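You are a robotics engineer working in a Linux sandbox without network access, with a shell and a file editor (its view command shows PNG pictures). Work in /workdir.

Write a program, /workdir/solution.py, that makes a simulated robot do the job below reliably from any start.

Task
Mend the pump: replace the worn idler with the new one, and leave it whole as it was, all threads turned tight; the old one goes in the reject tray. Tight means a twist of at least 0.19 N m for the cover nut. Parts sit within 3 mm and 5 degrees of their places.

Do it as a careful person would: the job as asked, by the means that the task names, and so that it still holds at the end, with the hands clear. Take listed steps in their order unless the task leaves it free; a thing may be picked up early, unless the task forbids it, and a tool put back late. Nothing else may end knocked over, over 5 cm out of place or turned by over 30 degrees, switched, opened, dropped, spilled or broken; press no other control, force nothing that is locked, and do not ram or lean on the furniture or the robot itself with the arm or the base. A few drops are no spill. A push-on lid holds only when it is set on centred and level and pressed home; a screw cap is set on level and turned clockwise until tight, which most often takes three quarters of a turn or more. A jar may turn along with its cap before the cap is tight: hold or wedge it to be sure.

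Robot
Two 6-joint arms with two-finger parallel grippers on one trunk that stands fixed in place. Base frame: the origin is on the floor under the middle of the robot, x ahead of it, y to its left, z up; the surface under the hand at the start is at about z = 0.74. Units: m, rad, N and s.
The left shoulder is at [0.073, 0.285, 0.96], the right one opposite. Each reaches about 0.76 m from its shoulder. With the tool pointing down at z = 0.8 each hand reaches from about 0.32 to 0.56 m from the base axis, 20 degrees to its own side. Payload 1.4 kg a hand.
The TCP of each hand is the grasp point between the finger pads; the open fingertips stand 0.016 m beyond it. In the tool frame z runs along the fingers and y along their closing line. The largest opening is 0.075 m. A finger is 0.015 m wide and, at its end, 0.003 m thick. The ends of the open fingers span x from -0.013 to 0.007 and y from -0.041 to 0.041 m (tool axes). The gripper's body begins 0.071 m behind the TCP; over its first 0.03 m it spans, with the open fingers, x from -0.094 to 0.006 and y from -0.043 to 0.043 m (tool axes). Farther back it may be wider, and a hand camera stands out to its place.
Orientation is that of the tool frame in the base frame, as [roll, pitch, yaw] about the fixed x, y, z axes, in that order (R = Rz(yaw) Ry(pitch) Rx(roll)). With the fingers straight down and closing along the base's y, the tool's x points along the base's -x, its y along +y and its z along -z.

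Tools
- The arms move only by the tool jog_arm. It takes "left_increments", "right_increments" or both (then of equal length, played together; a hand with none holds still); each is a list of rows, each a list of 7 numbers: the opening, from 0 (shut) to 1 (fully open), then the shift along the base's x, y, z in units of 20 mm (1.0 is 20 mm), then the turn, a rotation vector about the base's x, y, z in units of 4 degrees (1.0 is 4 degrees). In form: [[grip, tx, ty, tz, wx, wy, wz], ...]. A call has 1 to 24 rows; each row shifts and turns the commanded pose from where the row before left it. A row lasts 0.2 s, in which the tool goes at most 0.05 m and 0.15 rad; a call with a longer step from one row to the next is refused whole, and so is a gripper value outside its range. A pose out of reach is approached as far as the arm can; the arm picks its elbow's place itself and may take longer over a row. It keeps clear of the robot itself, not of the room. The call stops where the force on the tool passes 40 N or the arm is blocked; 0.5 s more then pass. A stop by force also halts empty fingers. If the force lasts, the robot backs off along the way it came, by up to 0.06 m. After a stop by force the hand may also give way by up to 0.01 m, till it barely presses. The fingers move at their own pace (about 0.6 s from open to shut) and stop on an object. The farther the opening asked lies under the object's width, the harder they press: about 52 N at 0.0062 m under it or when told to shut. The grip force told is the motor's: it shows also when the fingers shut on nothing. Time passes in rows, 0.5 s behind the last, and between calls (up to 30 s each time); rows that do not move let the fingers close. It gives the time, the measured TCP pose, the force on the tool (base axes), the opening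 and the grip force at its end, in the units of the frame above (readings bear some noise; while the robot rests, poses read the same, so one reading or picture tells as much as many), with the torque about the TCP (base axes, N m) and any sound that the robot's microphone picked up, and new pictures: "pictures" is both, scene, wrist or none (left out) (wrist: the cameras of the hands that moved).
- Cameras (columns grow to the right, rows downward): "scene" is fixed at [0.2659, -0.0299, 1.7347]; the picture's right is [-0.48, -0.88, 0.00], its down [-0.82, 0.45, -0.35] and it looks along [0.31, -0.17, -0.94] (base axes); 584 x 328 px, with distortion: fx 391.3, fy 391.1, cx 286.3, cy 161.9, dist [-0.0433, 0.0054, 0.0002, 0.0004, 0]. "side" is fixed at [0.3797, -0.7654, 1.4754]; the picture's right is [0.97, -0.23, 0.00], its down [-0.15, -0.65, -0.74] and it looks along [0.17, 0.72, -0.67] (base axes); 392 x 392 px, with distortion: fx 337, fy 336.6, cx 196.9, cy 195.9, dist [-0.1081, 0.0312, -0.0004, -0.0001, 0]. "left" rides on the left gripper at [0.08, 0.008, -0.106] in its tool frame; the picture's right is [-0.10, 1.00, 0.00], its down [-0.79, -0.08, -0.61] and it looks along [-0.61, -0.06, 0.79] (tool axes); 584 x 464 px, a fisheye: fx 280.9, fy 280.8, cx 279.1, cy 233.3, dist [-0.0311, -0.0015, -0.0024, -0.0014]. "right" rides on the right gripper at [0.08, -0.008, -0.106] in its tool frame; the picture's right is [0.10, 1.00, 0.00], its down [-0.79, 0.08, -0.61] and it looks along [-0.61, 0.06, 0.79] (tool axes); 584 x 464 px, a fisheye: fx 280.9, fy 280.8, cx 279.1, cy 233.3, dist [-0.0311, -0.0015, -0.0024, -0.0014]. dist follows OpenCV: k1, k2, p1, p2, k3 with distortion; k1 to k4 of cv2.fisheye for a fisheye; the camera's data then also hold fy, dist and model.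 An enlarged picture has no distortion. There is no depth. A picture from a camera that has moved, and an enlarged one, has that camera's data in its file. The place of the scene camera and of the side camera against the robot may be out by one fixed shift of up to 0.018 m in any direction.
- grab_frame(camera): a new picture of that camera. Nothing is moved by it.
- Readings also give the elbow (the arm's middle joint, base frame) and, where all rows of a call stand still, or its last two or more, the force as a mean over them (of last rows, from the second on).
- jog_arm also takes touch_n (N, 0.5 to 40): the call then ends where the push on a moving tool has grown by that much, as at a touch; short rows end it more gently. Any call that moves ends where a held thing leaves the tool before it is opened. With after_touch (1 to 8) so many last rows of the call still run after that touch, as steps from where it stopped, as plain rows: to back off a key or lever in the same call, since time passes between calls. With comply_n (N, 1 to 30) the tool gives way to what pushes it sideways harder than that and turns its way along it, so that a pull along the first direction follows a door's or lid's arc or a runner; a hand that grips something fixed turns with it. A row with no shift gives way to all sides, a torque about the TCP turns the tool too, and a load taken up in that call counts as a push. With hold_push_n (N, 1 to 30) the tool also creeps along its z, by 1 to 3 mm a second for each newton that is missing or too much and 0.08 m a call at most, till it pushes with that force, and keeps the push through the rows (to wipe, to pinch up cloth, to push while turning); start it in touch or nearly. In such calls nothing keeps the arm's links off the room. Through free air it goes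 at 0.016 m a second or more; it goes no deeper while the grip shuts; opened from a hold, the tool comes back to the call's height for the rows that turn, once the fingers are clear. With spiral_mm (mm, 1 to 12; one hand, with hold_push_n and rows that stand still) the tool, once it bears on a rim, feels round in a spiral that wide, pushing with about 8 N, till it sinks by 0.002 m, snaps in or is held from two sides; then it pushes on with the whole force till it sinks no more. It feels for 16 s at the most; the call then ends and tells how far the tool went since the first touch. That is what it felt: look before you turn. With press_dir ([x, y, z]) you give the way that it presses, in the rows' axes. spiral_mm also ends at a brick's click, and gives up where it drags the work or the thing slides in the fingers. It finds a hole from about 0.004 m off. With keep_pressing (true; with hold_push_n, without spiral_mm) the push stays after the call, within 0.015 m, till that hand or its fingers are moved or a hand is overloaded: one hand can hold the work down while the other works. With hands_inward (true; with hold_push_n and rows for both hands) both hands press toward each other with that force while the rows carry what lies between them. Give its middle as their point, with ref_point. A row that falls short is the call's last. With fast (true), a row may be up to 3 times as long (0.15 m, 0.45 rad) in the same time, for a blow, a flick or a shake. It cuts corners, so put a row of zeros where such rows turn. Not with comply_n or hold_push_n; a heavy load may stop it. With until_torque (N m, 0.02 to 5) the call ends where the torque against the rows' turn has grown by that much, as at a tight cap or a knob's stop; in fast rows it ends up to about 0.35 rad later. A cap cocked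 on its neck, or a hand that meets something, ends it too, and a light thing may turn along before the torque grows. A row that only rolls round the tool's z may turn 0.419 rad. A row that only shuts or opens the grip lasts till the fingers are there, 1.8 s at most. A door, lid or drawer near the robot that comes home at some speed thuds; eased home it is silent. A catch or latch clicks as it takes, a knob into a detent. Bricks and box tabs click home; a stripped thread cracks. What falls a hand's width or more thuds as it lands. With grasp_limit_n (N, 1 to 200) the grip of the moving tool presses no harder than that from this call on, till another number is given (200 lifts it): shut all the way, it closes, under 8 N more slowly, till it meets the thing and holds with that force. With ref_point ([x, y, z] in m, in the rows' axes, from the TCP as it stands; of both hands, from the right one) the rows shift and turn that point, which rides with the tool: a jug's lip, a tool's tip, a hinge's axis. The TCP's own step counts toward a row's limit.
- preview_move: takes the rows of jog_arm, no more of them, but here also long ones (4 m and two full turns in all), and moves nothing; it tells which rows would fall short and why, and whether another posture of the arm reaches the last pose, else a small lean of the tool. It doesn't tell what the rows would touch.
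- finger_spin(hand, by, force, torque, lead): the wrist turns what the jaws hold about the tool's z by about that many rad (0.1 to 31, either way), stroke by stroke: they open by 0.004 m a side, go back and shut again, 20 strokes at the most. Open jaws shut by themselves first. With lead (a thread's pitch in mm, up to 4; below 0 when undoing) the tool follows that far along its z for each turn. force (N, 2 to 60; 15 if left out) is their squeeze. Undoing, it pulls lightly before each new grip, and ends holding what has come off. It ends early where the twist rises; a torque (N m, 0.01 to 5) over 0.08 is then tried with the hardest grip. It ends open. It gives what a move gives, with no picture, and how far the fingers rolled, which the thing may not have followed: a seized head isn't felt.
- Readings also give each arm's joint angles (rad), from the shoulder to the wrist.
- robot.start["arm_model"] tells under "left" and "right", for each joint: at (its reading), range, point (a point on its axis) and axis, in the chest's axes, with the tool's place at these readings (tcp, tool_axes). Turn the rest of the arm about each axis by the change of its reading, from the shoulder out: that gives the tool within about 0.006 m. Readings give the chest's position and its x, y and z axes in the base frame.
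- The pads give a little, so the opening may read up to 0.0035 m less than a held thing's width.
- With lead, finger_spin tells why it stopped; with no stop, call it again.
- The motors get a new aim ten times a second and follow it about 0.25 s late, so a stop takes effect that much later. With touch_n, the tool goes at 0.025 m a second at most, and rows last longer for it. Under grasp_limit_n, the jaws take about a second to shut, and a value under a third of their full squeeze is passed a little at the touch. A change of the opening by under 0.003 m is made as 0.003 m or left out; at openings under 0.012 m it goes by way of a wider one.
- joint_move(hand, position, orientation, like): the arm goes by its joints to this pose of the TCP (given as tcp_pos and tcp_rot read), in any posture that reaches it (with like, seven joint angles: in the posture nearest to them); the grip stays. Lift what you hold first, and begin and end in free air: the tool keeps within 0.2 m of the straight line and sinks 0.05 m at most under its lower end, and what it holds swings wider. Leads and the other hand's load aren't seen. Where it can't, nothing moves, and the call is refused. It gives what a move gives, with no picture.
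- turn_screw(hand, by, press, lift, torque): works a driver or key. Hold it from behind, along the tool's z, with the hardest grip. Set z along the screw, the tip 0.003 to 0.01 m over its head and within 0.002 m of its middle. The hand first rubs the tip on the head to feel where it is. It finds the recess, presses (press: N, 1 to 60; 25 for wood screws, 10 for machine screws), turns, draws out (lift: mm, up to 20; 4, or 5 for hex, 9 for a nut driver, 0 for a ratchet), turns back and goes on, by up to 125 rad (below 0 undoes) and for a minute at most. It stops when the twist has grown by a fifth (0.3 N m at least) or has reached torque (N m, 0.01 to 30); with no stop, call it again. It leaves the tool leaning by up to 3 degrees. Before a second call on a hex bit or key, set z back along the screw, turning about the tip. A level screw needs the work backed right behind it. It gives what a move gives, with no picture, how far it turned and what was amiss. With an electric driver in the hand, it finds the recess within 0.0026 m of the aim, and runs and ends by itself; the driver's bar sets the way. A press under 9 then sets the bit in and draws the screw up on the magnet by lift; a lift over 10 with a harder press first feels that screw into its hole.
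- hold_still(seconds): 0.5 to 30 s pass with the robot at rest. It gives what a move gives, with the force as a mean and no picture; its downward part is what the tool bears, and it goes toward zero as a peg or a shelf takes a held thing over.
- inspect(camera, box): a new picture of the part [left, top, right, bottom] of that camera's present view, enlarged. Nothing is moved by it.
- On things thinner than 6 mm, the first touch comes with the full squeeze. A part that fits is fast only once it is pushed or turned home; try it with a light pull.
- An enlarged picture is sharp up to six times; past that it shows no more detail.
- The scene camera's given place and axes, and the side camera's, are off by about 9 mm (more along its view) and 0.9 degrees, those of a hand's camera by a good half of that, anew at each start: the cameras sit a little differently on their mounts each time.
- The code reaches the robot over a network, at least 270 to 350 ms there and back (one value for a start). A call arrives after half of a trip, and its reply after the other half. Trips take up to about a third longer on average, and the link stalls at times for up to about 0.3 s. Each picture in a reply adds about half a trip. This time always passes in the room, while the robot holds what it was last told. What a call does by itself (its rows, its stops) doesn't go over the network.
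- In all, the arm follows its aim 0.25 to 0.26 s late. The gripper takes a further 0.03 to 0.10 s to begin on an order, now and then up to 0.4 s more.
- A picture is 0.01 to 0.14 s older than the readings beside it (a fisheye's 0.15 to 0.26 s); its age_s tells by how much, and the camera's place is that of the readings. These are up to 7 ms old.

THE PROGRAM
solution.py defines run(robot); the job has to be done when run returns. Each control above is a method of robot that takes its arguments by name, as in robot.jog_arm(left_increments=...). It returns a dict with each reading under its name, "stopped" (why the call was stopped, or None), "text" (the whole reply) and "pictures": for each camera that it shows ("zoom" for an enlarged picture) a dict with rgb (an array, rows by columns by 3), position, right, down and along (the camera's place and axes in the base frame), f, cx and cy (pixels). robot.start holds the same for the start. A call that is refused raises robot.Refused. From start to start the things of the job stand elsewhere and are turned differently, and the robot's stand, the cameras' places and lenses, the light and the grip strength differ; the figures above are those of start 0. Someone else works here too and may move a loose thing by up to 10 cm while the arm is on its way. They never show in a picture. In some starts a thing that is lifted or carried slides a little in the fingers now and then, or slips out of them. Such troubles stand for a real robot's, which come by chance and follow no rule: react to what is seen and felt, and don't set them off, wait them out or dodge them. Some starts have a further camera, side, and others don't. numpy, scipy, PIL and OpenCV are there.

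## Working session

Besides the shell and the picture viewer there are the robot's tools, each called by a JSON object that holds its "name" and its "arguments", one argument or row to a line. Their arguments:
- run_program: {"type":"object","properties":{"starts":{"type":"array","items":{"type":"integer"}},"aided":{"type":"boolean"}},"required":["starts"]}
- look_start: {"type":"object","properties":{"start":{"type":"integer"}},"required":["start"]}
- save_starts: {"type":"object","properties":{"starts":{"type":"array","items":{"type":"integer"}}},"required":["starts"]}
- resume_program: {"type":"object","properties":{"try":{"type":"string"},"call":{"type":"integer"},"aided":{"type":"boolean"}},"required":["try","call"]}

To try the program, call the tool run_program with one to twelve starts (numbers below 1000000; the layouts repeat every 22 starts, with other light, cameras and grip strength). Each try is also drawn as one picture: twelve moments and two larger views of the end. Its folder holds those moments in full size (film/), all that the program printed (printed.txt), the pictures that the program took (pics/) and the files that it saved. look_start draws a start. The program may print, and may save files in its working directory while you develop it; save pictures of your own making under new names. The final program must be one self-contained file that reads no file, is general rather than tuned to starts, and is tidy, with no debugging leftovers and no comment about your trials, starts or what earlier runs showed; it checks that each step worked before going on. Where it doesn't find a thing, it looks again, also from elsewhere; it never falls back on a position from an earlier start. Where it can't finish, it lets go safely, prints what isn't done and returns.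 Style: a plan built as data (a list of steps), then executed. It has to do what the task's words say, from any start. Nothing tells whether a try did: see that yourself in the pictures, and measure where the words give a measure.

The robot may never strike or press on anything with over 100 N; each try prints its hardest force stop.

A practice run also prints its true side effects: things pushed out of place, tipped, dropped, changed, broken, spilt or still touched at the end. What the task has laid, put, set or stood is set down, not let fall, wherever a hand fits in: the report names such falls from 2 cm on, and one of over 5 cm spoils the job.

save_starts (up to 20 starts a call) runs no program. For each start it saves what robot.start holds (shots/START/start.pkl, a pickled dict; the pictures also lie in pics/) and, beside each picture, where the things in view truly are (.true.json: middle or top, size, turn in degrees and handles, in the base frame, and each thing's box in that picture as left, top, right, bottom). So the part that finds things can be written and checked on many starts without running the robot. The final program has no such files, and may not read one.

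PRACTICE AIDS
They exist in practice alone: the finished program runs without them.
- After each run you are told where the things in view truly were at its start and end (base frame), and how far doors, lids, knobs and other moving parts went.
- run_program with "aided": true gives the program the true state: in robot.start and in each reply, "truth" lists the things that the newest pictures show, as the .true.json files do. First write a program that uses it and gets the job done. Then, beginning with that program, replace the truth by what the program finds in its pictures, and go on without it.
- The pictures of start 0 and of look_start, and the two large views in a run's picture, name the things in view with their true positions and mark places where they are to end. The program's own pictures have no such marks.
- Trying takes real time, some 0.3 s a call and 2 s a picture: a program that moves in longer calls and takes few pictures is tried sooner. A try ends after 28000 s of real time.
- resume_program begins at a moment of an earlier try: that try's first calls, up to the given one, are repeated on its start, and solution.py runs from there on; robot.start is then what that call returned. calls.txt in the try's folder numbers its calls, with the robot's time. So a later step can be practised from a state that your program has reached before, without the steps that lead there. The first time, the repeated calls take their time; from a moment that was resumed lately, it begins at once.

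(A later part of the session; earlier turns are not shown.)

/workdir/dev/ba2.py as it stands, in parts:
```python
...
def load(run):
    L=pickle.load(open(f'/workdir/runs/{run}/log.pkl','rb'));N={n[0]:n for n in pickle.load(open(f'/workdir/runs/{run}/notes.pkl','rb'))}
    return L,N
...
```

```bash
cd /workdir && cat dev/harness.py dev/x0.py dev/e3.py dev/build.py dev/show.py dev/mosaic.py; ls runs/009_start0 runs/009_start0/pics | head -60; cut -c1-220 runs/009_start0/printed.txt | head -120
```

```text
import pickle,traceback,time,os
np.set_printoptions(precision=2,suppress=True,linewidth=200)
class Log:
    def __init__(s,robot,start=None): s.r=robot; s.start=start or robot.start; s.log=[('start',{},s.start)]; s.Refused=robot.Refused; s.notes=[]
    def __getattr__(s,n):
        def f(**k):
            r=getattr(s.r,n)(**k); s.log.append((n,k,r)); return r
        return f
    def save(s):
        pickle.dump(s.log,open('log.pkl','wb')); pickle.dump(s.notes,open('notes.pkl','wb'))
def fmt(T): return f"{T[:3,3]*1000} r{rvec(T)/DEG}"
def fg(g): return f"{g[:3]*1000} r{g[3:]/DEG}"
def short(r): return f"t{r.get('time_s')} F{r.get('right_force')} M{r.get('right_moment')} w{r.get('right_gripper_width')} g{r.get('right_gripper_force')} stop:{r['stopped']} "+' | '.join(l for l in r['text'].split('\n') if not l.startswith(('time_s','left_','right_','chest','right joints allow')))
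def tool_at(x,y,z,yaw=0,lean=0): return at(x,y,z,yaw)@pose(rot([np.pi,0,0])@rot([0,lean,0]))
def corners(shape,frame): return apply(frame,shape.points)
def run(robot):
    st=robot.start
    if 'right' not in st['pictures'] or st['time_s']>0:
        o=pickle.load(open(f'/workdir/shots/{START}/start.pkl','rb'));st={**o,**st,'pictures':o['pictures'],'arm_model':o['arm_model']}
    robot=Log(robot,st)
    try: main(robot)
    except Exception: traceback.print_exc(file=__import__('sys').stdout)
    robot.save()
def grasp(x,y,z,yaw=0,lean=10): return tool_at(x,y,z,yaw*DEG,-lean*DEG)
class X:
    def __init__(s,robot,c,on):
        s.robot=robot;s.arm=arm=Arm(robot);arm.first_guess=pose(rot([0,0,-np.pi/2]),[c[0],c[1],.74]);s.on=on;s.held=None
        arm.grip(.075);print('calib',arm.calibrate(),fg(gap(MOUNT,arm.mount)))
        arm.go(grasp(0,-70,170,-90));s.see(True)
        arm.go(grasp(30,0,140,0));s.see(True);print(arm.errors[:6]/DEG,arm.errors[6:]*1000)
    def note(s,tag,C): s.robot.notes.append((len(s.robot.log)-1,tag,dict((k,v[1]) for k,v in s.on.items()),C,s.arm.mount,s.arm.width,s.held and s.held[1]))
    def see(s,first=False,tag='',skip=()):
        arm=s.arm;C=inv(arm.camera);s.v=v=arm.look(apply(C,np.vstack([BASE.points,[[-.018,0,.1]]])));C=inv(arm.camera);pred=arm.tool
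        sk=('driver','idler')+skip
        B=[b for k,b in s.on.items() if k not in sk];O=[arm.fingers()]+[(b[0],C@b[1]) for k,b in s.on.items() if k in sk]+([(s.held[0],inv(arm.mount)@s.held[1])] if s.held else [])
        if first: C=sweep(v,B,[],[pose(rot([0,0,a*DEG]))@C for a in(-6,-3,0,3,6)],130)[0]
        m=refine(v,B,O,C,[.02]*3+[.1]*3);arm.sighted(inv(m.frame)@inv(arm.mount));s.note(tag,m.frame)
        s.info=f'{len(s.robot.log)-1} sup {m.support:.2f} pred {fg(gap(pred,arm.tool))}'
    def servo(s,t,skip=()):
        for i in range(4):
            s.arm.settle(t);s.see(skip=skip)
            g=gap(s.arm.tool,t);print('   err',fg(g),s.info)
            if norm(g[:2])<.6*MM and abs(g[2])<1*MM: break
    def zoom(s,tag,place,r):
        s.v=s.arm.look(apply(inv(s.arm.camera)@place,np.array([[-r,-r,0],[r,r,0],[r,-r,.02],[-r,r,.02]])));s.note(tag,inv(s.arm.camera))
    def survey(s,tag,zs=(-18,18,58),z=45):
        for x,y,h,yaw in[(0,-30,140,-90),(-20,0,130,-150),(20,-10,130,-40),(30,0,125,0)]:
            s.arm.go(grasp(x,y,h,yaw,0));s.see(tag=tag)
            for x in zs: s.zoom(tag+'z',at(x,0,z),.025)
    def park(s,name,x,y,opening,yaw=0):
        arm=s.arm;t=at(x,y,0,yaw)@inv(s.held[1]);up=t.copy();up[2,3]=arm.tool[2,3]
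        arm.go(up);arm.go(at(0,0,10)@t)
        arm.go(at(0,0,-10)@t,pace=.002,touch_n=4);print('down',short(arm.reply)[:100],fg(gap(t,arm.tool)))
        arm.grip(opening);arm.go(at(0,0,40)@t);s.held=None
        s.zoom('park'+name,at(x,y,0),.07 if name=='cover' else .025);arm.go(up)
START=0
def main(robot):
    s=X(robot,[.47,-.2],{'base':(BASE,at()),'driver':(DRIVER,at(-18,0,24)),'cover':(COVER,at(0,0,42)),'n1':(NUT,at(58,0,56)),'n2':(NUT,at(-58,0,56))});arm=s.arm
    for name,x,px,pull in(('n1',58,-50,0),('n2',-58,0,4)):
        arm.opening=.04;y0,y1=-105,25;h=56
        arm.go(grasp(x,0,125,y0));s.servo(grasp(x,0,100,y0));s.servo(grasp(x,0,80,y0))
        for k in range(17):
            arm.grip(0,grasp_limit_n=35);a=short(arm.reply)
            t=arm.tool;turn=[at(x,0,1.25*d/360+pull*min(1,d/30),d*DEG)@at(-x,0,0)@t for d in np.linspace(0,y1-y0,21)[1:]]
            arm.go(*turn);b=short(arm.reply)
            s.see(skip=(name,),tag='stroke')
            m=refine(s.v,[(NUT,np.eye(4))],[arm.fingers()],inv(arm.camera)@s.on[name][1],[.001,.001,.01,.05,.05,1e-4],reaches=(10,6,4,3,2,1.5,1.2))
            P=arm.camera@m.frame;h=P[2,3]*1000;s.on[name]=(NUT,at(x,0,h))
            print(k,a,'\n   ',b,'\n    nut',fmt(P),round(m.support,2),'in hand',(inv(arm.tool)@P)[:3,3]*1000,'turned',round(wrap(yaw_of(arm.tool)-yaw_of(t))/DEG),s.info)
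            if h>66 or k==16: break
            arm.grip(.04)
            arm.go(*[grasp(x,0,h+24,d) for d in np.linspace(y1,y0,20)])
        s.held=(NUT,inv(arm.tool)@P);del s.on[name]
        arm.go(at(0,0,12)@arm.tool,pace=.002,touch_n=10);print('lift',short(arm.reply));s.zoom('handnut',arm.tool@s.held[1],.02)
        if arm.reply['stopped']: return
        arm.go(at(0,0,40)@arm.tool)
        s.park(name,px,-110,.04,yaw_of(arm.tool@s.held[1])-60*DEG)
    s.survey('nonuts',(-58,58),55)
    s.servo(grasp(0,0,110,0,0));arm.grip(.075);s.servo(grasp(0,0,85,0,0));s.servo(grasp(0,0,60,0,0))
    arm.grip(0,grasp_limit_n=200);print(short(arm.reply));s.see();s.held=(COVER,inv(arm.tool)@s.on.pop('cover')[1])
    for k in range(7):
        arm.go(at(0,0,10)@arm.tool,pace=.003,touch_n=25);print('lift',short(arm.reply),fmt(arm.tool))
    s.see(tag='handcover');print(s.info)
    s.park('cover',130,0,.075,-90*DEG)
    s.on['idler']=(IDLER,at(18,0,24))
    s.survey('open',(-40,0,40),40)
import sys,glob
src=''.join(open(f).read() for f in sorted(glob.glob('/workdir/src/*.py')))
open('/workdir/dev/core.py','w').write(src)
if len(sys.argv)>1:
    src+='\n'+open('/workdir/dev/harness.py').read()+'\n'+''.join(open('/workdir/dev/'+a).read() for a in sys.argv[1:])
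open('/workdir/solution.py','w').write(src.rstrip()+'\n')
import sys
from mosaic import *
run=sys.argv[1];L=pickle.load(open(f'/workdir/runs/{run}/log.pkl','rb'))
ids=[int(a) for a in sys.argv[4:]]
mosaic([list(L[i][2]['pictures'].values())[0]['rgb'] for i in ids],'/workdir/dev/m1.png',int(sys.argv[2]),int(sys.argv[3]),ids)
import sys,pickle,numpy as np,cv2
def mosaic(ims,fn,cols=3,size=None,labels=None):
    if size: ims=[cv2.resize(i,None,fx=size/max(i.shape[:2]),fy=size/max(i.shape[:2]),interpolation=cv2.INTER_AREA) for i in ims]
    h=max(i.shape[0] for i in ims); w=max(i.shape[1] for i in ims)
    rows=(len(ims)+cols-1)//cols
    W=np.zeros((rows*h,cols*w,3),np.uint8)
    for k,i in enumerate(ims):
        y,x=k//cols*h,k%cols*w
        W[y:y+i.shape[0],x:x+i.shape[1]]=i
        if labels is not None: cv2.putText(W,str(labels[k]),(x+4,y+16),0,0.5,(0,255,255),1)
    cv2.imwrite(fn,W[...,::-1])
runs/009_start0:
calls.txt
film
film.png
log.pkl
notes.pkl
pics
printed.txt
solution.py

runs/009_start0/pics:
062_zoom.json
062_zoom.png
065_zoom.json
065_zoom.png
068_zoom.json
068_zoom.png
072_zoom.json
072_zoom.png
074_zoom.json
074_zoom.png
077_zoom.json
077_zoom.png
079_zoom.json
079_zoom.png
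082_zoom.json
082_zoom.png
084_zoom.json
084_zoom.png
087_zoom.json
087_zoom.png
091_zoom.json
091_zoom.png
098_zoom.json
098_zoom.png
105_zoom.json
105_zoom.png
111_zoom.json
111_zoom.png
117_zoom.json
117_zoom.png
124_zoom.json
124_zoom.png
130_zoom.json
130_zoom.png
136_zoom.json
136_zoom.png
142_zoom.json
142_zoom.png
148_zoom.json
148_zoom.png
154_zoom.json
154_zoom.png
160_zoom.json
160_zoom.png
166_zoom.json
166_zoom.png
172_zoom.json
172_zoom.png
178_zoom.json
calib True [  2.28   0.04 -12.05] r[-0.36  0.03  0.25]
[-0.   -0.22  0.1   1.37  0.01  2.05] [-4.04  3.22  0.64 20.97]
   err [ 4.28  0.97 -0.48] r[-0.32 -0.68  1.59] 9 sup 0.91 pred [-3.    1.    0.33] r[0.33 0.43 0.32]
   err [-0.86  0.02 -0.56] r[ 0.05 -0.08  0.44] 11 sup 0.89 pred [ 0.14 -0.04 -0.15] r[ 0.01  0.02 -0.07]
   err [0.3  0.43 0.18] r[-0.13 -0.02 -0.12] 13 sup 0.90 pred [-0.58 -0.08 -0.14] r[-0.06 -0.02  0.06]
   err [-0.15 -1.34 -0.96] r[-0.1   0.05  0.21] 15 sup 0.91 pred [0.55 0.06 0.03] r[ 0.06  0.   -0.06]
   err [-0.05  1.24  0.61] r[-0.14  0.06 -0.26] 17 sup 0.92 pred [ 0.02  0.1  -0.1 ] r[-0.05  0.01  0.01]
   err [ 0.51 -0.43 -0.47] r[-0.    0.06  0.06] 19 sup 0.90 pred [-0.33  0.05  0.31] r[ 0.06 -0.06  0.03]
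   err [-0.04  0.61 -0.13] r[ 0.21 -0.24  0.08] 21 sup 0.91 pred [-0.2  -0.27 -0.22] r[-0.05  0.04 -0.01]
0 t95.2 F[0.4, 0.8, 1.3] M[0.05, 0.04, -0.03] w0.0246 g30.3 stop:None  
    t100.0 F[1.5, 2.6, 2.5] M[0.01, 0.19, -0.01] w0.0246 g31.0 stop:None  
    nut [58.48  0.34 56.74] r[ 0.49 -0.36 -0.  ] 0.98 in hand [ 3.58 -0.14 22.  ] turned 129 24 sup 0.93 pred [ 1.05  2.   -0.14] r[-0.16  0.11 -0.28]
1 t108.7 F[0.5, 0.8, 0.3] M[0.16, 0.0, 0.02] w0.025 g30.0 stop:None  
    t113.5 F[0.3, -0.4, 0.8] M[0.13, -0.27, -0.04] w0.025 g30.6 stop:None  
    nut [58.44  0.36 57.14] r[ 0.52 -0.38  0.  ] 1.0 in hand [ 1.35 -0.47 22.28] turned 128 29 sup 0.93 pred [ 1.51  0.32 -0.49] r[ 0.02 -0.13 -0.1 ]
2 t122.4 F[1.0, 0.0, 3.6] M[0.0, 0.03, 0.04] w0.025 g31.0 stop:None  
    t127.3 F[-2.5, -1.0, 1.9] M[0.02, -0.09, -0.04] w0.025 g31.3 stop:None  
    nut [57.99  0.08 57.22] r[ 0.3  -0.18 -0.  ] 0.92 in hand [ 3.67 -0.03 26.6 ] turned 129 34 sup 0.95 pred [1.17 0.39 0.82] r[ 0.15 -0.13 -0.11]
3 t135.8 F[0.2, 0.1, 0.7] M[-0.03, 0.01, 0.06] w0.025 g30.4 stop:None  
    t140.6 F[1.2, -0.9, 3.2] M[0.01, -0.03, -0.05] w0.025 g30.7 stop:None  
    nut [58.4   0.41 58.05] r[ 0.68 -0.25 -0.  ] 0.98 in hand [ 1.4  -0.34 23.32] turned 128 39 sup 0.93 pred [ 0.76 -0.27 -0.44] r[-0.08 -0.05 -0.11]
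4 t149.3 F[-2.8, -0.8, 0.3] M[-0.06, 0.02, 0.05] w0.025 g30.6 stop:None  
    t154.2 F[-4.3, -2.0, 0.9] M[0.04, -0.2, -0.04] w0.025 g30.3 stop:None  
    nut [58.46  0.34 58.54] r[ 0.43 -0.4  -0.  ] 0.99 in hand [ 0.97 -0.16 23.97] turned 128 44 sup 0.93 pred [0.5  0.13 0.02] r[ 0.01 -0.03 -0.03]
5 t163.0 F[-3.6, -1.2, 0.7] M[-0.15, -0.03, 0.02] w0.025 g30.9 stop:None  
    t167.9 F[-4.4, -3.2, -0.3] M[0.1, -0.25, -0.02] w0.025 g31.1 stop:None  
    nut [58.42  0.32 58.89] r[ 0.41 -0.46 -0.  ] 0.96 in hand [-0.24 -0.37 23.51] turned 128 49 sup 0.93 pred [0.16 0.39 0.34] r[ 0.06  0.   -0.08]
6 t176.8 F[2.2, 0.1, 1.6] M[-0.07, 0.01, 0.04] w0.025 g30.3 stop:None  
    t181.6 F[2.8, -1.1, 2.4] M[-0.07, 0.06, -0.02] w0.0246 g31.0 stop:None  
    nut [57.91  0.08 58.88] r[ 0.41 -0.11  0.  ] 0.9 in hand [ 1.86 -0.29 24.86] turned 128 54 sup 0.93 pred [-0.   -0.12 -0.41] r[-0.07 -0.01  0.1 ]
7 t190.3 F[-0.1, -0.5, -0.5] M[-0.01, 0.05, 0.05] w0.025 g30.8 stop:None  
    t195.1 F[-2.7, -2.2, -0.4] M[0.12, -0.26, -0.05] w0.025 g30.4 stop:None  
    nut [58.48  0.23 59.78] r[ 0.21 -0.59 -0.  ] 0.99 in hand [-1.66 -0.22 22.43] turned 128 59 sup 0.93 pred [-0.26  0.05  0.43] r[0.08 0.01 0.01]
8 t203.8 F[-1.4, -1.5, -0.1] M[-0.04, -0.03, 0.0] w0.025 g31.0 stop:None  
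    t208.7 F[-3.8, -3.7, -0.4] M[0.13, -0.23, -0.04] w0.025 g30.8 stop:None  
    nut [58.12  0.06 59.89] r[ 0.08 -0.47 -0.  ] 0.96 in hand [ 0.75 -0.21 25.1 ] turned 128 64 sup 0.93 pred [ 0.35  0.2  -0.2 ] r[-0.05 -0.02 -0.08]
9 t217.4 F[0.1, 0.0, 0.9] M[0.03, 0.04, 0.07] w0.025 g31.0 stop:None  
    t222.2 F[-3.9, -2.4, -0.2] M[0.04, -0.2, -0.06] w0.025 g30.8 stop:None  
    nut [58.45  0.25 60.65] r[ 0.22 -0.49 -0.  ] 0.96 in hand [-0.39 -0.17 24.61] turned 128 69 sup 0.93 pred [-0.29 -0.21  0.19] r[-0.01 -0.02 -0.03]
10 t231.1 F[-2.1, -0.5, 0.5] M[-0.03, -0.05, 0.02] w0.025 g30.6 stop:None  
    t236.0 F[2.9, -2.3, 1.9] M[0.08, -0.13, -0.03] w0.025 g30.6 stop:None  
    nut [58.31  0.13 60.92] r[ 0.2  -0.54 -0.  ] 0.95 in hand [ 0.88 -0.1  23.64] turned 129 74 sup 0.93 pred [ 0.22 -0.25 -0.29] r[-0.04  0.05  0.06]
11 t244.7 F[-0.2, -0.8, -0.5] M[-0.01, 0.01, 0.06] w0.025 g30.8 stop:None  
    t249.6 F[-1.3, -2.6, -0.1] M[0.13, -0.25, -0.05] w0.025 g31.3 stop:None  
    nut [58.41  0.17 61.44] r[ 0.16 -0.63 -0.  ] 0.95 in hand [-1.16 -0.13 23.65] turned 128 79 sup 0.93 pred [-0.08  0.06 -0.06] r[0.   0.01 0.02]
12 t258.0 F[-1.4, -0.5, -0.8] M[0.04, -0.01, -0.02] w0.025 g31.2 stop:None  
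    t262.9 F[-4.3, -3.6, 0.1] M[0.14, -0.27, -0.04] w0.025 g30.7 stop:None  
    nut [58.23  0.19 61.82] r[ 0.34 -0.38 -0.  ] 0.9 in hand [ 1.06 -0.24 25.04] turned 128 84 sup 0.93 pred [0.03 0.07 0.11] r[ 0.06 -0.05 -0.05]
13 t271.6 F[2.4, 0.2, 2.6] M[-0.05, 0.09, 0.09] w0.025 g31.6 stop:None  
    t276.4 F[0.4, -2.1, 4.4] M[0.11, -0.12, -0.04] w0.025 g31.1 stop:None  
    nut [58.59  0.22 62.5 ] r[ 0.14 -0.77 -0.  ] 0.9 in hand [-0.16 -0.16 23.72] turned 128 89 sup 0.93 pred [ 0.15 -0.21  0.06] r[-0.05  0.04  0.04]
14 t285.1 F[1.6, -1.1, 1.8] M[0.0, 0.03, 0.01] w0.025 g31.1 stop:None  
    t289.9 F[-2.9, -0.2, -0.6] M[-0.05, -0.04, -0.03] w0.025 g30.8 stop:None  
    nut [59.53  0.53 65.75] r[-0.52  5.91 -0.  ] 0.24 in hand [ 4.98  4.22 19.55] turned 129 94 sup 0.91 pred [-1.97  0.27 -0.  ] r[0.09 0.13 0.22]
15 t299.1 F[-0.2, 0.3, -0.1] M[0.03, -0.02, 0.05] w0.0 g33.5 stop:None  
    t303.9 F[1.7, 0.8, -0.9] M[0.02, 0.01, -0.06] w0.0 g33.6 stop:None  
    nut [57.89  0.01 63.98] r[ 0.58 -1.93  0.01] 0.3 in hand [ 4.13 -3.79 21.95] turned 129 99 sup 0.90 pred [-0.29 -0.3  -0.62] r[-0.06  0.01  0.02]
16 t313.4 F[-1.1, 0.1, -0.5] M[0.03, -0.04, 0.0] w0.0 g29.3 stop:None  
    t318.2 F[2.2, 0.8, -0.5] M[0.03, -0.02, -0.02] w0.0 g28.9 stop:None  
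    nut [57.81  0.48 65.54] r[0.43 2.13 0.01] 0.19 in hand [ 4.75 -1.69 22.99] turned 129 104 sup 0.90 pred [0.92 0.21 0.17] r[-0.04 -0.03 -0.11]
lift t320.9 F[0.1, 0.0, -1.1] M[-0.02, 0.0, -0.02] w0.0 g29.1 stop:None 
down t330.2 F[-1.6, -0.4, 1.1] M[0.0, -0.01, 0.03] w0.0 g28.7 stop:stopped in row 12 (right hand): the fo [-1.4   2.07 -6.24] r[ 0.43  0.33 -1.31]
   err [ 1.74  5.04 -0.9 ] r[ 0.82 -0.06  1.67] 117 sup 0.90 pred [-3.1  -2.81  0.07] r[ 0.1  -0.03  0.52]
   err [0.63 0.28 0.09] r[-0.29  0.04  0.27] 119 sup 0.90 pred [ 0.12 -0.02  0.07] r[-0.06 -0.05  0.  ]
   err [-1.96 -0.96 -0.7 ] r[-0.02  0.02  0.25] 121 sup 0.93 pred [ 1.76  0.63 -0.34] r[ 0.03  0.03 -0.22]
   err [1.35 0.72 1.08] r[-0.07 -0.19 -0.38] 123 sup 0.91 pred [-1.32 -0.48 -0.07] r[-0.02 -0.04  0.18]
   err [-0.07  0.86 -1.32] r[0.2  0.06 0.01] 125 sup 0.91 pred [-0.36 -0.35  0.31] r[-0.    0.03  0.07]
   err [ 0.28 -0.18 -0.94] r[-0.16 -0.25  0.29] 127 sup 0.90 pred [0.01 0.19 0.23] r[ 0.03  0.02 -0.01]
0 t358.4 F[0.6, 0.6, 2.9] M[0.2, -0.03, 0.01] w0.0246 g31.2 stop:None  
    t363.2 F[-3.5, 0.2, -2.7] M[-0.09, 0.14, -0.02] w0.0246 g30.7 stop:None  
    nut [-58.13   0.24  56.25] r[1.1 0.  0. ] 0.84 in hand [ 4.69 -0.53 23.97] turned 129 130 sup 0.89 pred [ 0.4   2.35 -0.66] r[-0.15  0.2  -0.32]
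1 t372.0 F[-4.0, -2.1, -0.4] M[0.05, -0.08, -0.02] w0.025 g30.7 stop:None  
    t376.8 F[-0.1, -0.2, -0.3] M[0.15, -0.21, -0.07] w0.025 g30.0 stop:None  
    nut [-57.87   0.15  56.82] r[ 0.87 -0.56 -0.  ] 0.87 in hand [ 0.93 -0.27 22.23] turned 129 135 sup 0.89 pred [ 2.2   0.94 -0.78] r[ 0.03 -0.18 -0.21]
2 t385.7 F[-0.8, -0.5, 1.0] M[-0.08, 0.01, 0.06] w0.025 g30.5 stop:None  
    t390.5 F[2.6, 0.4, -2.6] M[0.04, -0.23, -0.05] w0.025 g31.3 stop:None  
    nut [-57.9    0.14  57.19] r[ 0.97 -0.45 -0.  ] 0.82 in hand [ 0.68 -0.38 26.27] turned 129 140 sup 0.91 pred [ 1.5   0.28 -0.25] r[-0.04 -0.17 -0.18]
3 t399.4 F[3.3, 1.4, 4.3] M[-0.13, 0.08, 0.07] w0.025 g30.6 stop:None  
    t404.3 F[-4.1, -3.5, -8.0] M[0.0, -0.24, -0.03] w0.025 g30.9 stop:None  
    nut [-58.22   0.08  57.67] r[ 0.6   0.09 -0.  ] 0.9 in hand [-0.45 -0.54 28.77] turned 128 145 sup 0.91 pred [ 0.84 -0.2   0.75] r[ 0.01  0.01 -0.  ]
4 t413.2 F[-0.2, -1.1, 1.5] M[0.05, -0.02, 0.05] w0.0246 g30.5 stop:None  
    t418.0 F[-1.0, -1.4, -0.7] M[0.02, -0.21, -0.05] w0.0246 g30.2 stop:None  
    nut [-57.76   0.12  58.2 ] r[ 0.74 -0.56 -0.  ] 0.78 in hand [ 2.66 -0.24 27.56] turned 128 150 sup 0.91 pred [-0.25 -0.15  0.11] r[ 0.01 -0.09  0.04]
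5 t426.7 F[-3.5, -1.8, -0.6] M[-0.03, -0.02, 0.0] w0.025 g30.9 stop:None  
    t431.5 F[-2.1, -3.8, -1.5] M[0.05, -0.27, -0.05] w0.025 g30.7 stop:None  
    nut [-57.88   0.15  58.57] r[ 0.88 -0.67 -0.  ] 0.77 in hand [ 1.11 -0.4  27.25] turned 128 155 sup 0.91 pred [ 0.25  0.29 -0.34] r[ 0.01 -0.07 -0.03]
6 t440.2 F[-1.0, -1.5, 0.0] M[-0.05, -0.05, 0.0] w0.025 g31.3 stop:None  
    t445.1 F[0.6, -1.6, -5.0] M[0.0, -0.29, -0.06] w0.025 g30.5 stop:None  
    nut [-57.77   0.15  59.08] r[ 0.64 -0.69 -0.  ] 0.76 in hand [ 2.06 -0.46 26.51] turned 128 160 sup 0.90 pred [ 0.28 -0.31 -0.21] r[-0.06  0.01 -0.02]
7 t453.7 F[-1.8, -1.9, -0.5] M[-0.01, 0.03, 0.02] w0.025 g30.2 stop:None  
    t458.6 F[-1.9, -1.9, -4.7] M[-0.01, -0.22, -0.04] w0.025 g30.0 stop:None  
    nut [-57.87   0.16  59.47] r[ 0.69 -0.68 -0.  ] 0.72 in hand [ 1.35 -0.24 27.15] turned 128 165 sup 0.90 pred [-0.53 -0.36 -0.14] r[-0.01 -0.02  0.06]
8 t467.3 F[2.4, 1.0, 2.9] M[0.0, -0.01, 0.01] w0.025 g31.3 stop:None  
    t472.1 F[1.9, -0.4, -0.9] M[-0.03, -0.11, -0.05] w0.025 g30.1 stop:None  
    nut [-57.78   0.12  59.97] r[ 0.84 -0.76 -0.  ] 0.85 in hand [ 4.96 -0.12 29.  ] turned 128 170 sup 0.92 pred [-0.01  0.69  0.57] r[ 0.09  0.01 -0.02]
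9 t480.8 F[0.8, -0.4, 0.9] M[-0.04, 0.04, 0.01] w0.025 g30.9 stop:None  
    t485.6 F[-3.7, -2.8, -6.6] M[0.02, -0.22, -0.06] w0.025 g31.0 stop:None  
    nut [-57.77   0.24  60.55] r[ 0.94 -0.34  0.  ] 0.84 in hand [ 0.97 -0.42 25.92] turned 128 175 sup 0.91 pred [-0.12 -0.14  0.21] r[-0.    0.07 -0.07]
10 t494.7 F[1.4, -0.5, 3.7] M[-0.05, 0.02, 0.0] w0.025 g31.2 stop:None  
    t499.7 F[0.7, -1.6, -0.6] M[0.01, -0.16, -0.07] w0.025 g29.8 stop:None  
    nut [-57.88   0.21  60.89] r[ 0.82 -0.35 -0.  ] 0.81 in hand [ 3.35 -0.22 28.65] turned 129 180 sup 0.91 pred [-0.14 -0.14  0.17] r[ 0.01 -0.01  0.2 ]
11 t508.4 F[-5.0, -1.7, -0.8] M[0.06, -0.14, 0.02] w0.0246 g29.8 stop:None  
    t513.3 F[-3.4, -4.1, -4.9] M[0.01, -0.28, -0.04] w0.0246 g30.8 stop:None  
    nut [-57.77   0.19  61.39] r[ 0.81 -0.45  0.  ] 0.82 in hand [ 1.61 -0.41 26.28] turned 128 185 sup 0.89 pred [ 0.32  0.04 -0.45] r[-0.03  0.05 -0.09]
12 t522.0 F[1.0, -0.5, 1.0] M[0.01, -0.01, -0.01] w0.025 g31.0 stop:None  
    t526.8 F[-2.9, -1.9, -3.6] M[0.0, -0.2, -0.03] w0.025 g30.8 stop:None  
    nut [-58.05   0.23  61.61] r[ 1.04 -0.19  0.  ] 0.81 in hand [ 1.46 -0.48 26.66] turned 128 190 sup 0.90 pred [-0.33 -0.08 -0.11] r[ 0.01 -0.05  0.02]
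13 t535.9 F[-2.3, -0.7, -0.4] M[0.0, 0.0, 0.07] w0.025 g30.9 stop:None  
    t540.7 F[-1.0, -2.6, -4.0] M[-0.01, -0.22, -0.03] w0.0246 g30.1 stop:None  
    nut [-57.67   0.35  62.59] r[ 0.98 -0.3   0.  ] 0.84 in hand [ 1.74 -0.41 28.18] turned 128 195 sup 0.92 pred [ 0.23  0.04 -0.09] r[-0.02 -0.01 -0.04]
14 t549.4 F[-1.8, -1.8, 0.3] M[-0.05, -0.03, 0.02] w0.0246 g30.8 stop:None  
    t554.2 F[2.6, -0.2, 0.0] M[-0.08, -0.05, -0.01] w0.0246 g30.5 stop:None  
    nut [-57.9    0.27  62.88] r[-0.02 -2.18  0.  ] 0.85 in hand [ 2.97  0.02 28.13] turned 128 200 sup 0.90 pred [-0.2   0.17  0.33] r[0.02 0.03 0.04]
15 t562.9 F[1.2, 0.0, 3.7] M[0.01, 0.01, 0.03] w0.025 g31.2 stop:None  
    t568.0 F[0.6, 0.6, 0.8] M[0.02, 0.04, -0.01] w0.0 g0.7 stop:stopped in row 19 (right hand): the held thing left the tool; the commanded pose is now the measured one stopped in row 19 (right hand): the held thing left
    nut [-56.11   0.7   63.88] r[0.26 5.19 0.  ] 0.82 in hand [21.55 -0.68 25.31] turned 120 205 sup 0.49 pred [ 0.99 -0.4   3.08] r[ 0.47  2.04 -0.15]
16 t577.1 F[-4.3, -2.7, 0.2] M[0.05, -0.05, -0.01] w0.025 g30.8 stop:None  
    t582.0 F[1.2, 1.0, -1.2] M[-0.02, -0.02, -0.05] w0.025 g29.9 stop:None  
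    nut [-58.12   0.4   61.48] r[-0.68  0.43  0.  ] 0.38 in hand [ 2.43  6.16 25.57] turned 129 210 sup 0.89 pred [-1.58  0.83 -3.25] r[-0.43 -1.99  0.17]
lift t584.6 F[3.2, 1.1, -1.6] M[0.01, 0.0, -0.01] w0.025 g30.7 stop:None 
```

View /workdir/start0/pics/000_scene.png

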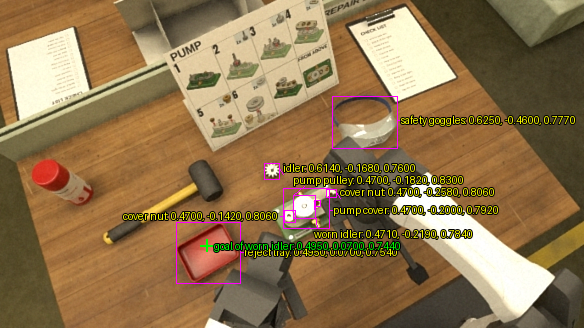

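```bash
cd /workdir/dev && cut -c1-200 ../runs/009_start0/printed.txt | tail -32; python3 - <<'E'
import pickle
L=pickle.load(open('/workdir/runs/009_start0/log.pkl','rb'))
print([(i,l[0]) for i,l in enumerate(L) if l[2].get('pictures')][-45:])
E
```

```text
    nut [-58.05   0.23  61.61] r[ 1.04 -0.19  0.  ] 0.81 in hand [ 1.46 -0.48 26.66] turned 128 190 sup 0.90 pred [-0.33 -0.08 -0.11] r[ 0.01 -0.05  0.02]
13 t535.9 F[-2.3, -0.7, -0.4] M[0.0, 0.0, 0.07] w0.025 g30.9 stop:None  
    t540.7 F[-1.0, -2.6, -4.0] M[-0.01, -0.22, -0.03] w0.0246 g30.1 stop:None  
    nut [-57.67   0.35  62.59] r[ 0.98 -0.3   0.  ] 0.84 in hand [ 1.74 -0.41 28.18] turned 128 195 sup 0.92 pred [ 0.23  0.04 -0.09] r[-0.02 -0.01 -0.04]
14 t549.4 F[-1.8, -1.8, 0.3] M[-0.05, -0.03, 0.02] w0.0246 g30.8 stop:None  
    t554.2 F[2.6, -0.2, 0.0] M[-0.08, -0.05, -0.01] w0.0246 g30.5 stop:None  
    nut [-57.9    0.27  62.88] r[-0.02 -2.18  0.  ] 0.85 in hand [ 2.97  0.02 28.13] turned 128 200 sup 0.90 pred [-0.2   0.17  0.33] r[0.02 0.03 0.04]
15 t562.9 F[1.2, 0.0, 3.7] M[0.01, 0.01, 0.03] w0.025 g31.2 stop:None  
    t568.0 F[0.6, 0.6, 0.8] M[0.02, 0.04, -0.01] w0.0 g0.7 stop:stopped in row 19 (right hand): the held thing left the tool; the commanded pose is now the measured one stopped in row 19 (right hand):
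    nut [-56.11   0.7   63.88] r[0.26 5.19 0.  ] 0.82 in hand [21.55 -0.68 25.31] turned 120 205 sup 0.49 pred [ 0.99 -0.4   3.08] r[ 0.47  2.04 -0.15]
16 t577.1 F[-4.3, -2.7, 0.2] M[0.05, -0.05, -0.01] w0.025 g30.8 stop:None  
    t582.0 F[1.2, 1.0, -1.2] M[-0.02, -0.02, -0.05] w0.025 g29.9 stop:None  
    nut [-58.12   0.4   61.48] r[-0.68  0.43  0.  ] 0.38 in hand [ 2.43  6.16 25.57] turned 129 210 sup 0.89 pred [-1.58  0.83 -3.25] r[-0.43 -1.99  0.17]
lift t584.6 F[3.2, 1.1, -1.6] M[0.01, 0.0, -0.01] w0.025 g30.7 stop:None 
down t594.1 F[1.1, 1.3, 2.8] M[0.0, -0.01, 0.01] w0.025 g29.8 stop:stopped in row 12 (right hand): the fo [-0.73  2.23 -3.95] r[ 0.63  0.24 -0.43]
   err [ 4.38 -1.55 -3.01] r[-0.45 -0.84 -1.9 ] 238 sup 0.94 pred [-1.98 -0.25  0.63] r[0.09 0.1  0.4 ]
   err [0.74 0.01 0.71] r[-0.15 -0.07 -0.29] 240 sup 0.94 pred [-0.26 -0.12  0.25] r[0.03 0.04 0.07]
   err [0.14 0.5  0.67] r[-0.03 -0.12  0.34] 242 sup 0.95 pred [-0.2   0.03 -0.09] r[0.01 0.03 0.03]
   err [-0.26 -0.21  0.78] r[-0.12  0.05  0.15] 245 sup 0.93 pred [0.83 0.22 0.03] r[ 0.08 -0.06 -0.14]
   err [ 1.19 -0.14 -0.75] r[ 0.12  0.03 -0.17] 247 sup 0.89 pred [-0.98  0.1   0.03] r[-0.01  0.03  0.07]
   err [-0.47 -0.55  1.01] r[-0.   -0.15 -0.15] 249 sup 0.88 pred [ 0.18 -0.14 -0.13] r[-0.04  0.   -0.  ]
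   err [-0.26 -0.06 -0.8 ] r[ 0.05 -0.16 -0.  ] 251 sup 0.88 pred [ 0.05 -0.1   0.  ] r[0.01 0.01 0.02]
t641.9 F[-3.3, -1.7, 2.8] M[0.2, 0.16, -0.03] w0.0573 g51.9 stop:None 
lift t644.1 F[-0.1, -0.6, -4.7] M[-0.01, -0.03, -0.03] w0.0573 g51.9 stop:None  [ 0.16 -0.73 64.17] r[179.68   0.06  -0.27]
lift t645.8 F[0.6, -0.5, -4.1] M[0.02, -0.03, -0.03] w0.0573 g52.2 stop:None  [ 0.47 -0.36 74.15] r[-179.81   -0.23    0.5 ]
lift t647.4 F[0.3, -0.2, -4.3] M[0.0, 0.01, -0.05] w0.0573 g51.4 stop:None  [ 0.96 -0.17 83.91] r[-179.93   -0.23    0.49]
lift t649.0 F[2.1, 0.8, -4.1] M[0.03, -0.04, -0.04] w0.0573 g52.1 stop:None  [ 0.85  0.14 93.96] r[-179.81   -0.23    0.5 ]
lift t650.7 F[0.5, -0.1, -4.2] M[0.02, -0.03, 0.01] w0.0573 g51.9 stop:None  [  1.32  -0.02 103.68] r[179.85   0.06  -0.29]
lift t652.3 F[0.4, 1.1, -4.1] M[0.03, 0.0, -0.03] w0.0573 g51.9 stop:None  [  1.51  -0.42 113.84] r[179.85   0.06  -0.29]
lift t653.9 F[0.1, 0.8, -5.6] M[0.04, -0.02, -0.05] w0.0573 g51.9 stop:None  [  1.29   0.4  125.1 ] r[179.91   0.06  -0.3 ]
261 sup 0.72 pred [ -0.6  -11.12   1.01] r[5.23 0.1  0.06]
down t661.8 F[2.3, 0.2, 1.8] M[-0.03, -0.36, 0.04] w0.0573 g52.0 stop:stopped in row 4 (right hand): the  [ 0.6  -3.41  7.58] r[-0.51 -0.21 -0.92]
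[(190, 'inspect'), (195, 'inspect'), (200, 'inspect'), (205, 'inspect'), (210, 'inspect'), (212, 'inspect'), (219, 'inspect'), (222, 'inspect'), (223, 'inspect'), (224, 'inspect'), (226, 'inspect'), (227, 'inspect'), (228, 'inspect'), (230, 'inspect'), (231, 'inspect'), (232, 'inspect'), (234, 'inspect'), (235, 'inspect'), (236, 'inspect'), (238, 'inspect'), (240, 'inspect'), (242, 'inspect'), (245, 'inspect'), (247, 'inspect'), (249, 'inspect'), (251, 'inspect'), (253, 'inspect'), (261, 'inspect'), (267, 'inspect'), (270, 'inspect'), (271, 'inspect'), (272, 'inspect'), (273, 'inspect'), (275, 'inspect'), (276, 'inspect'), (277, 'inspect'), (278, 'inspect'), (280, 'inspect'), (281, 'inspect'), (282, 'inspect'), (283, 'inspect'), (285, 'inspect'), (286, 'inspect'), (287, 'inspect'), (288, 'inspect')]
```

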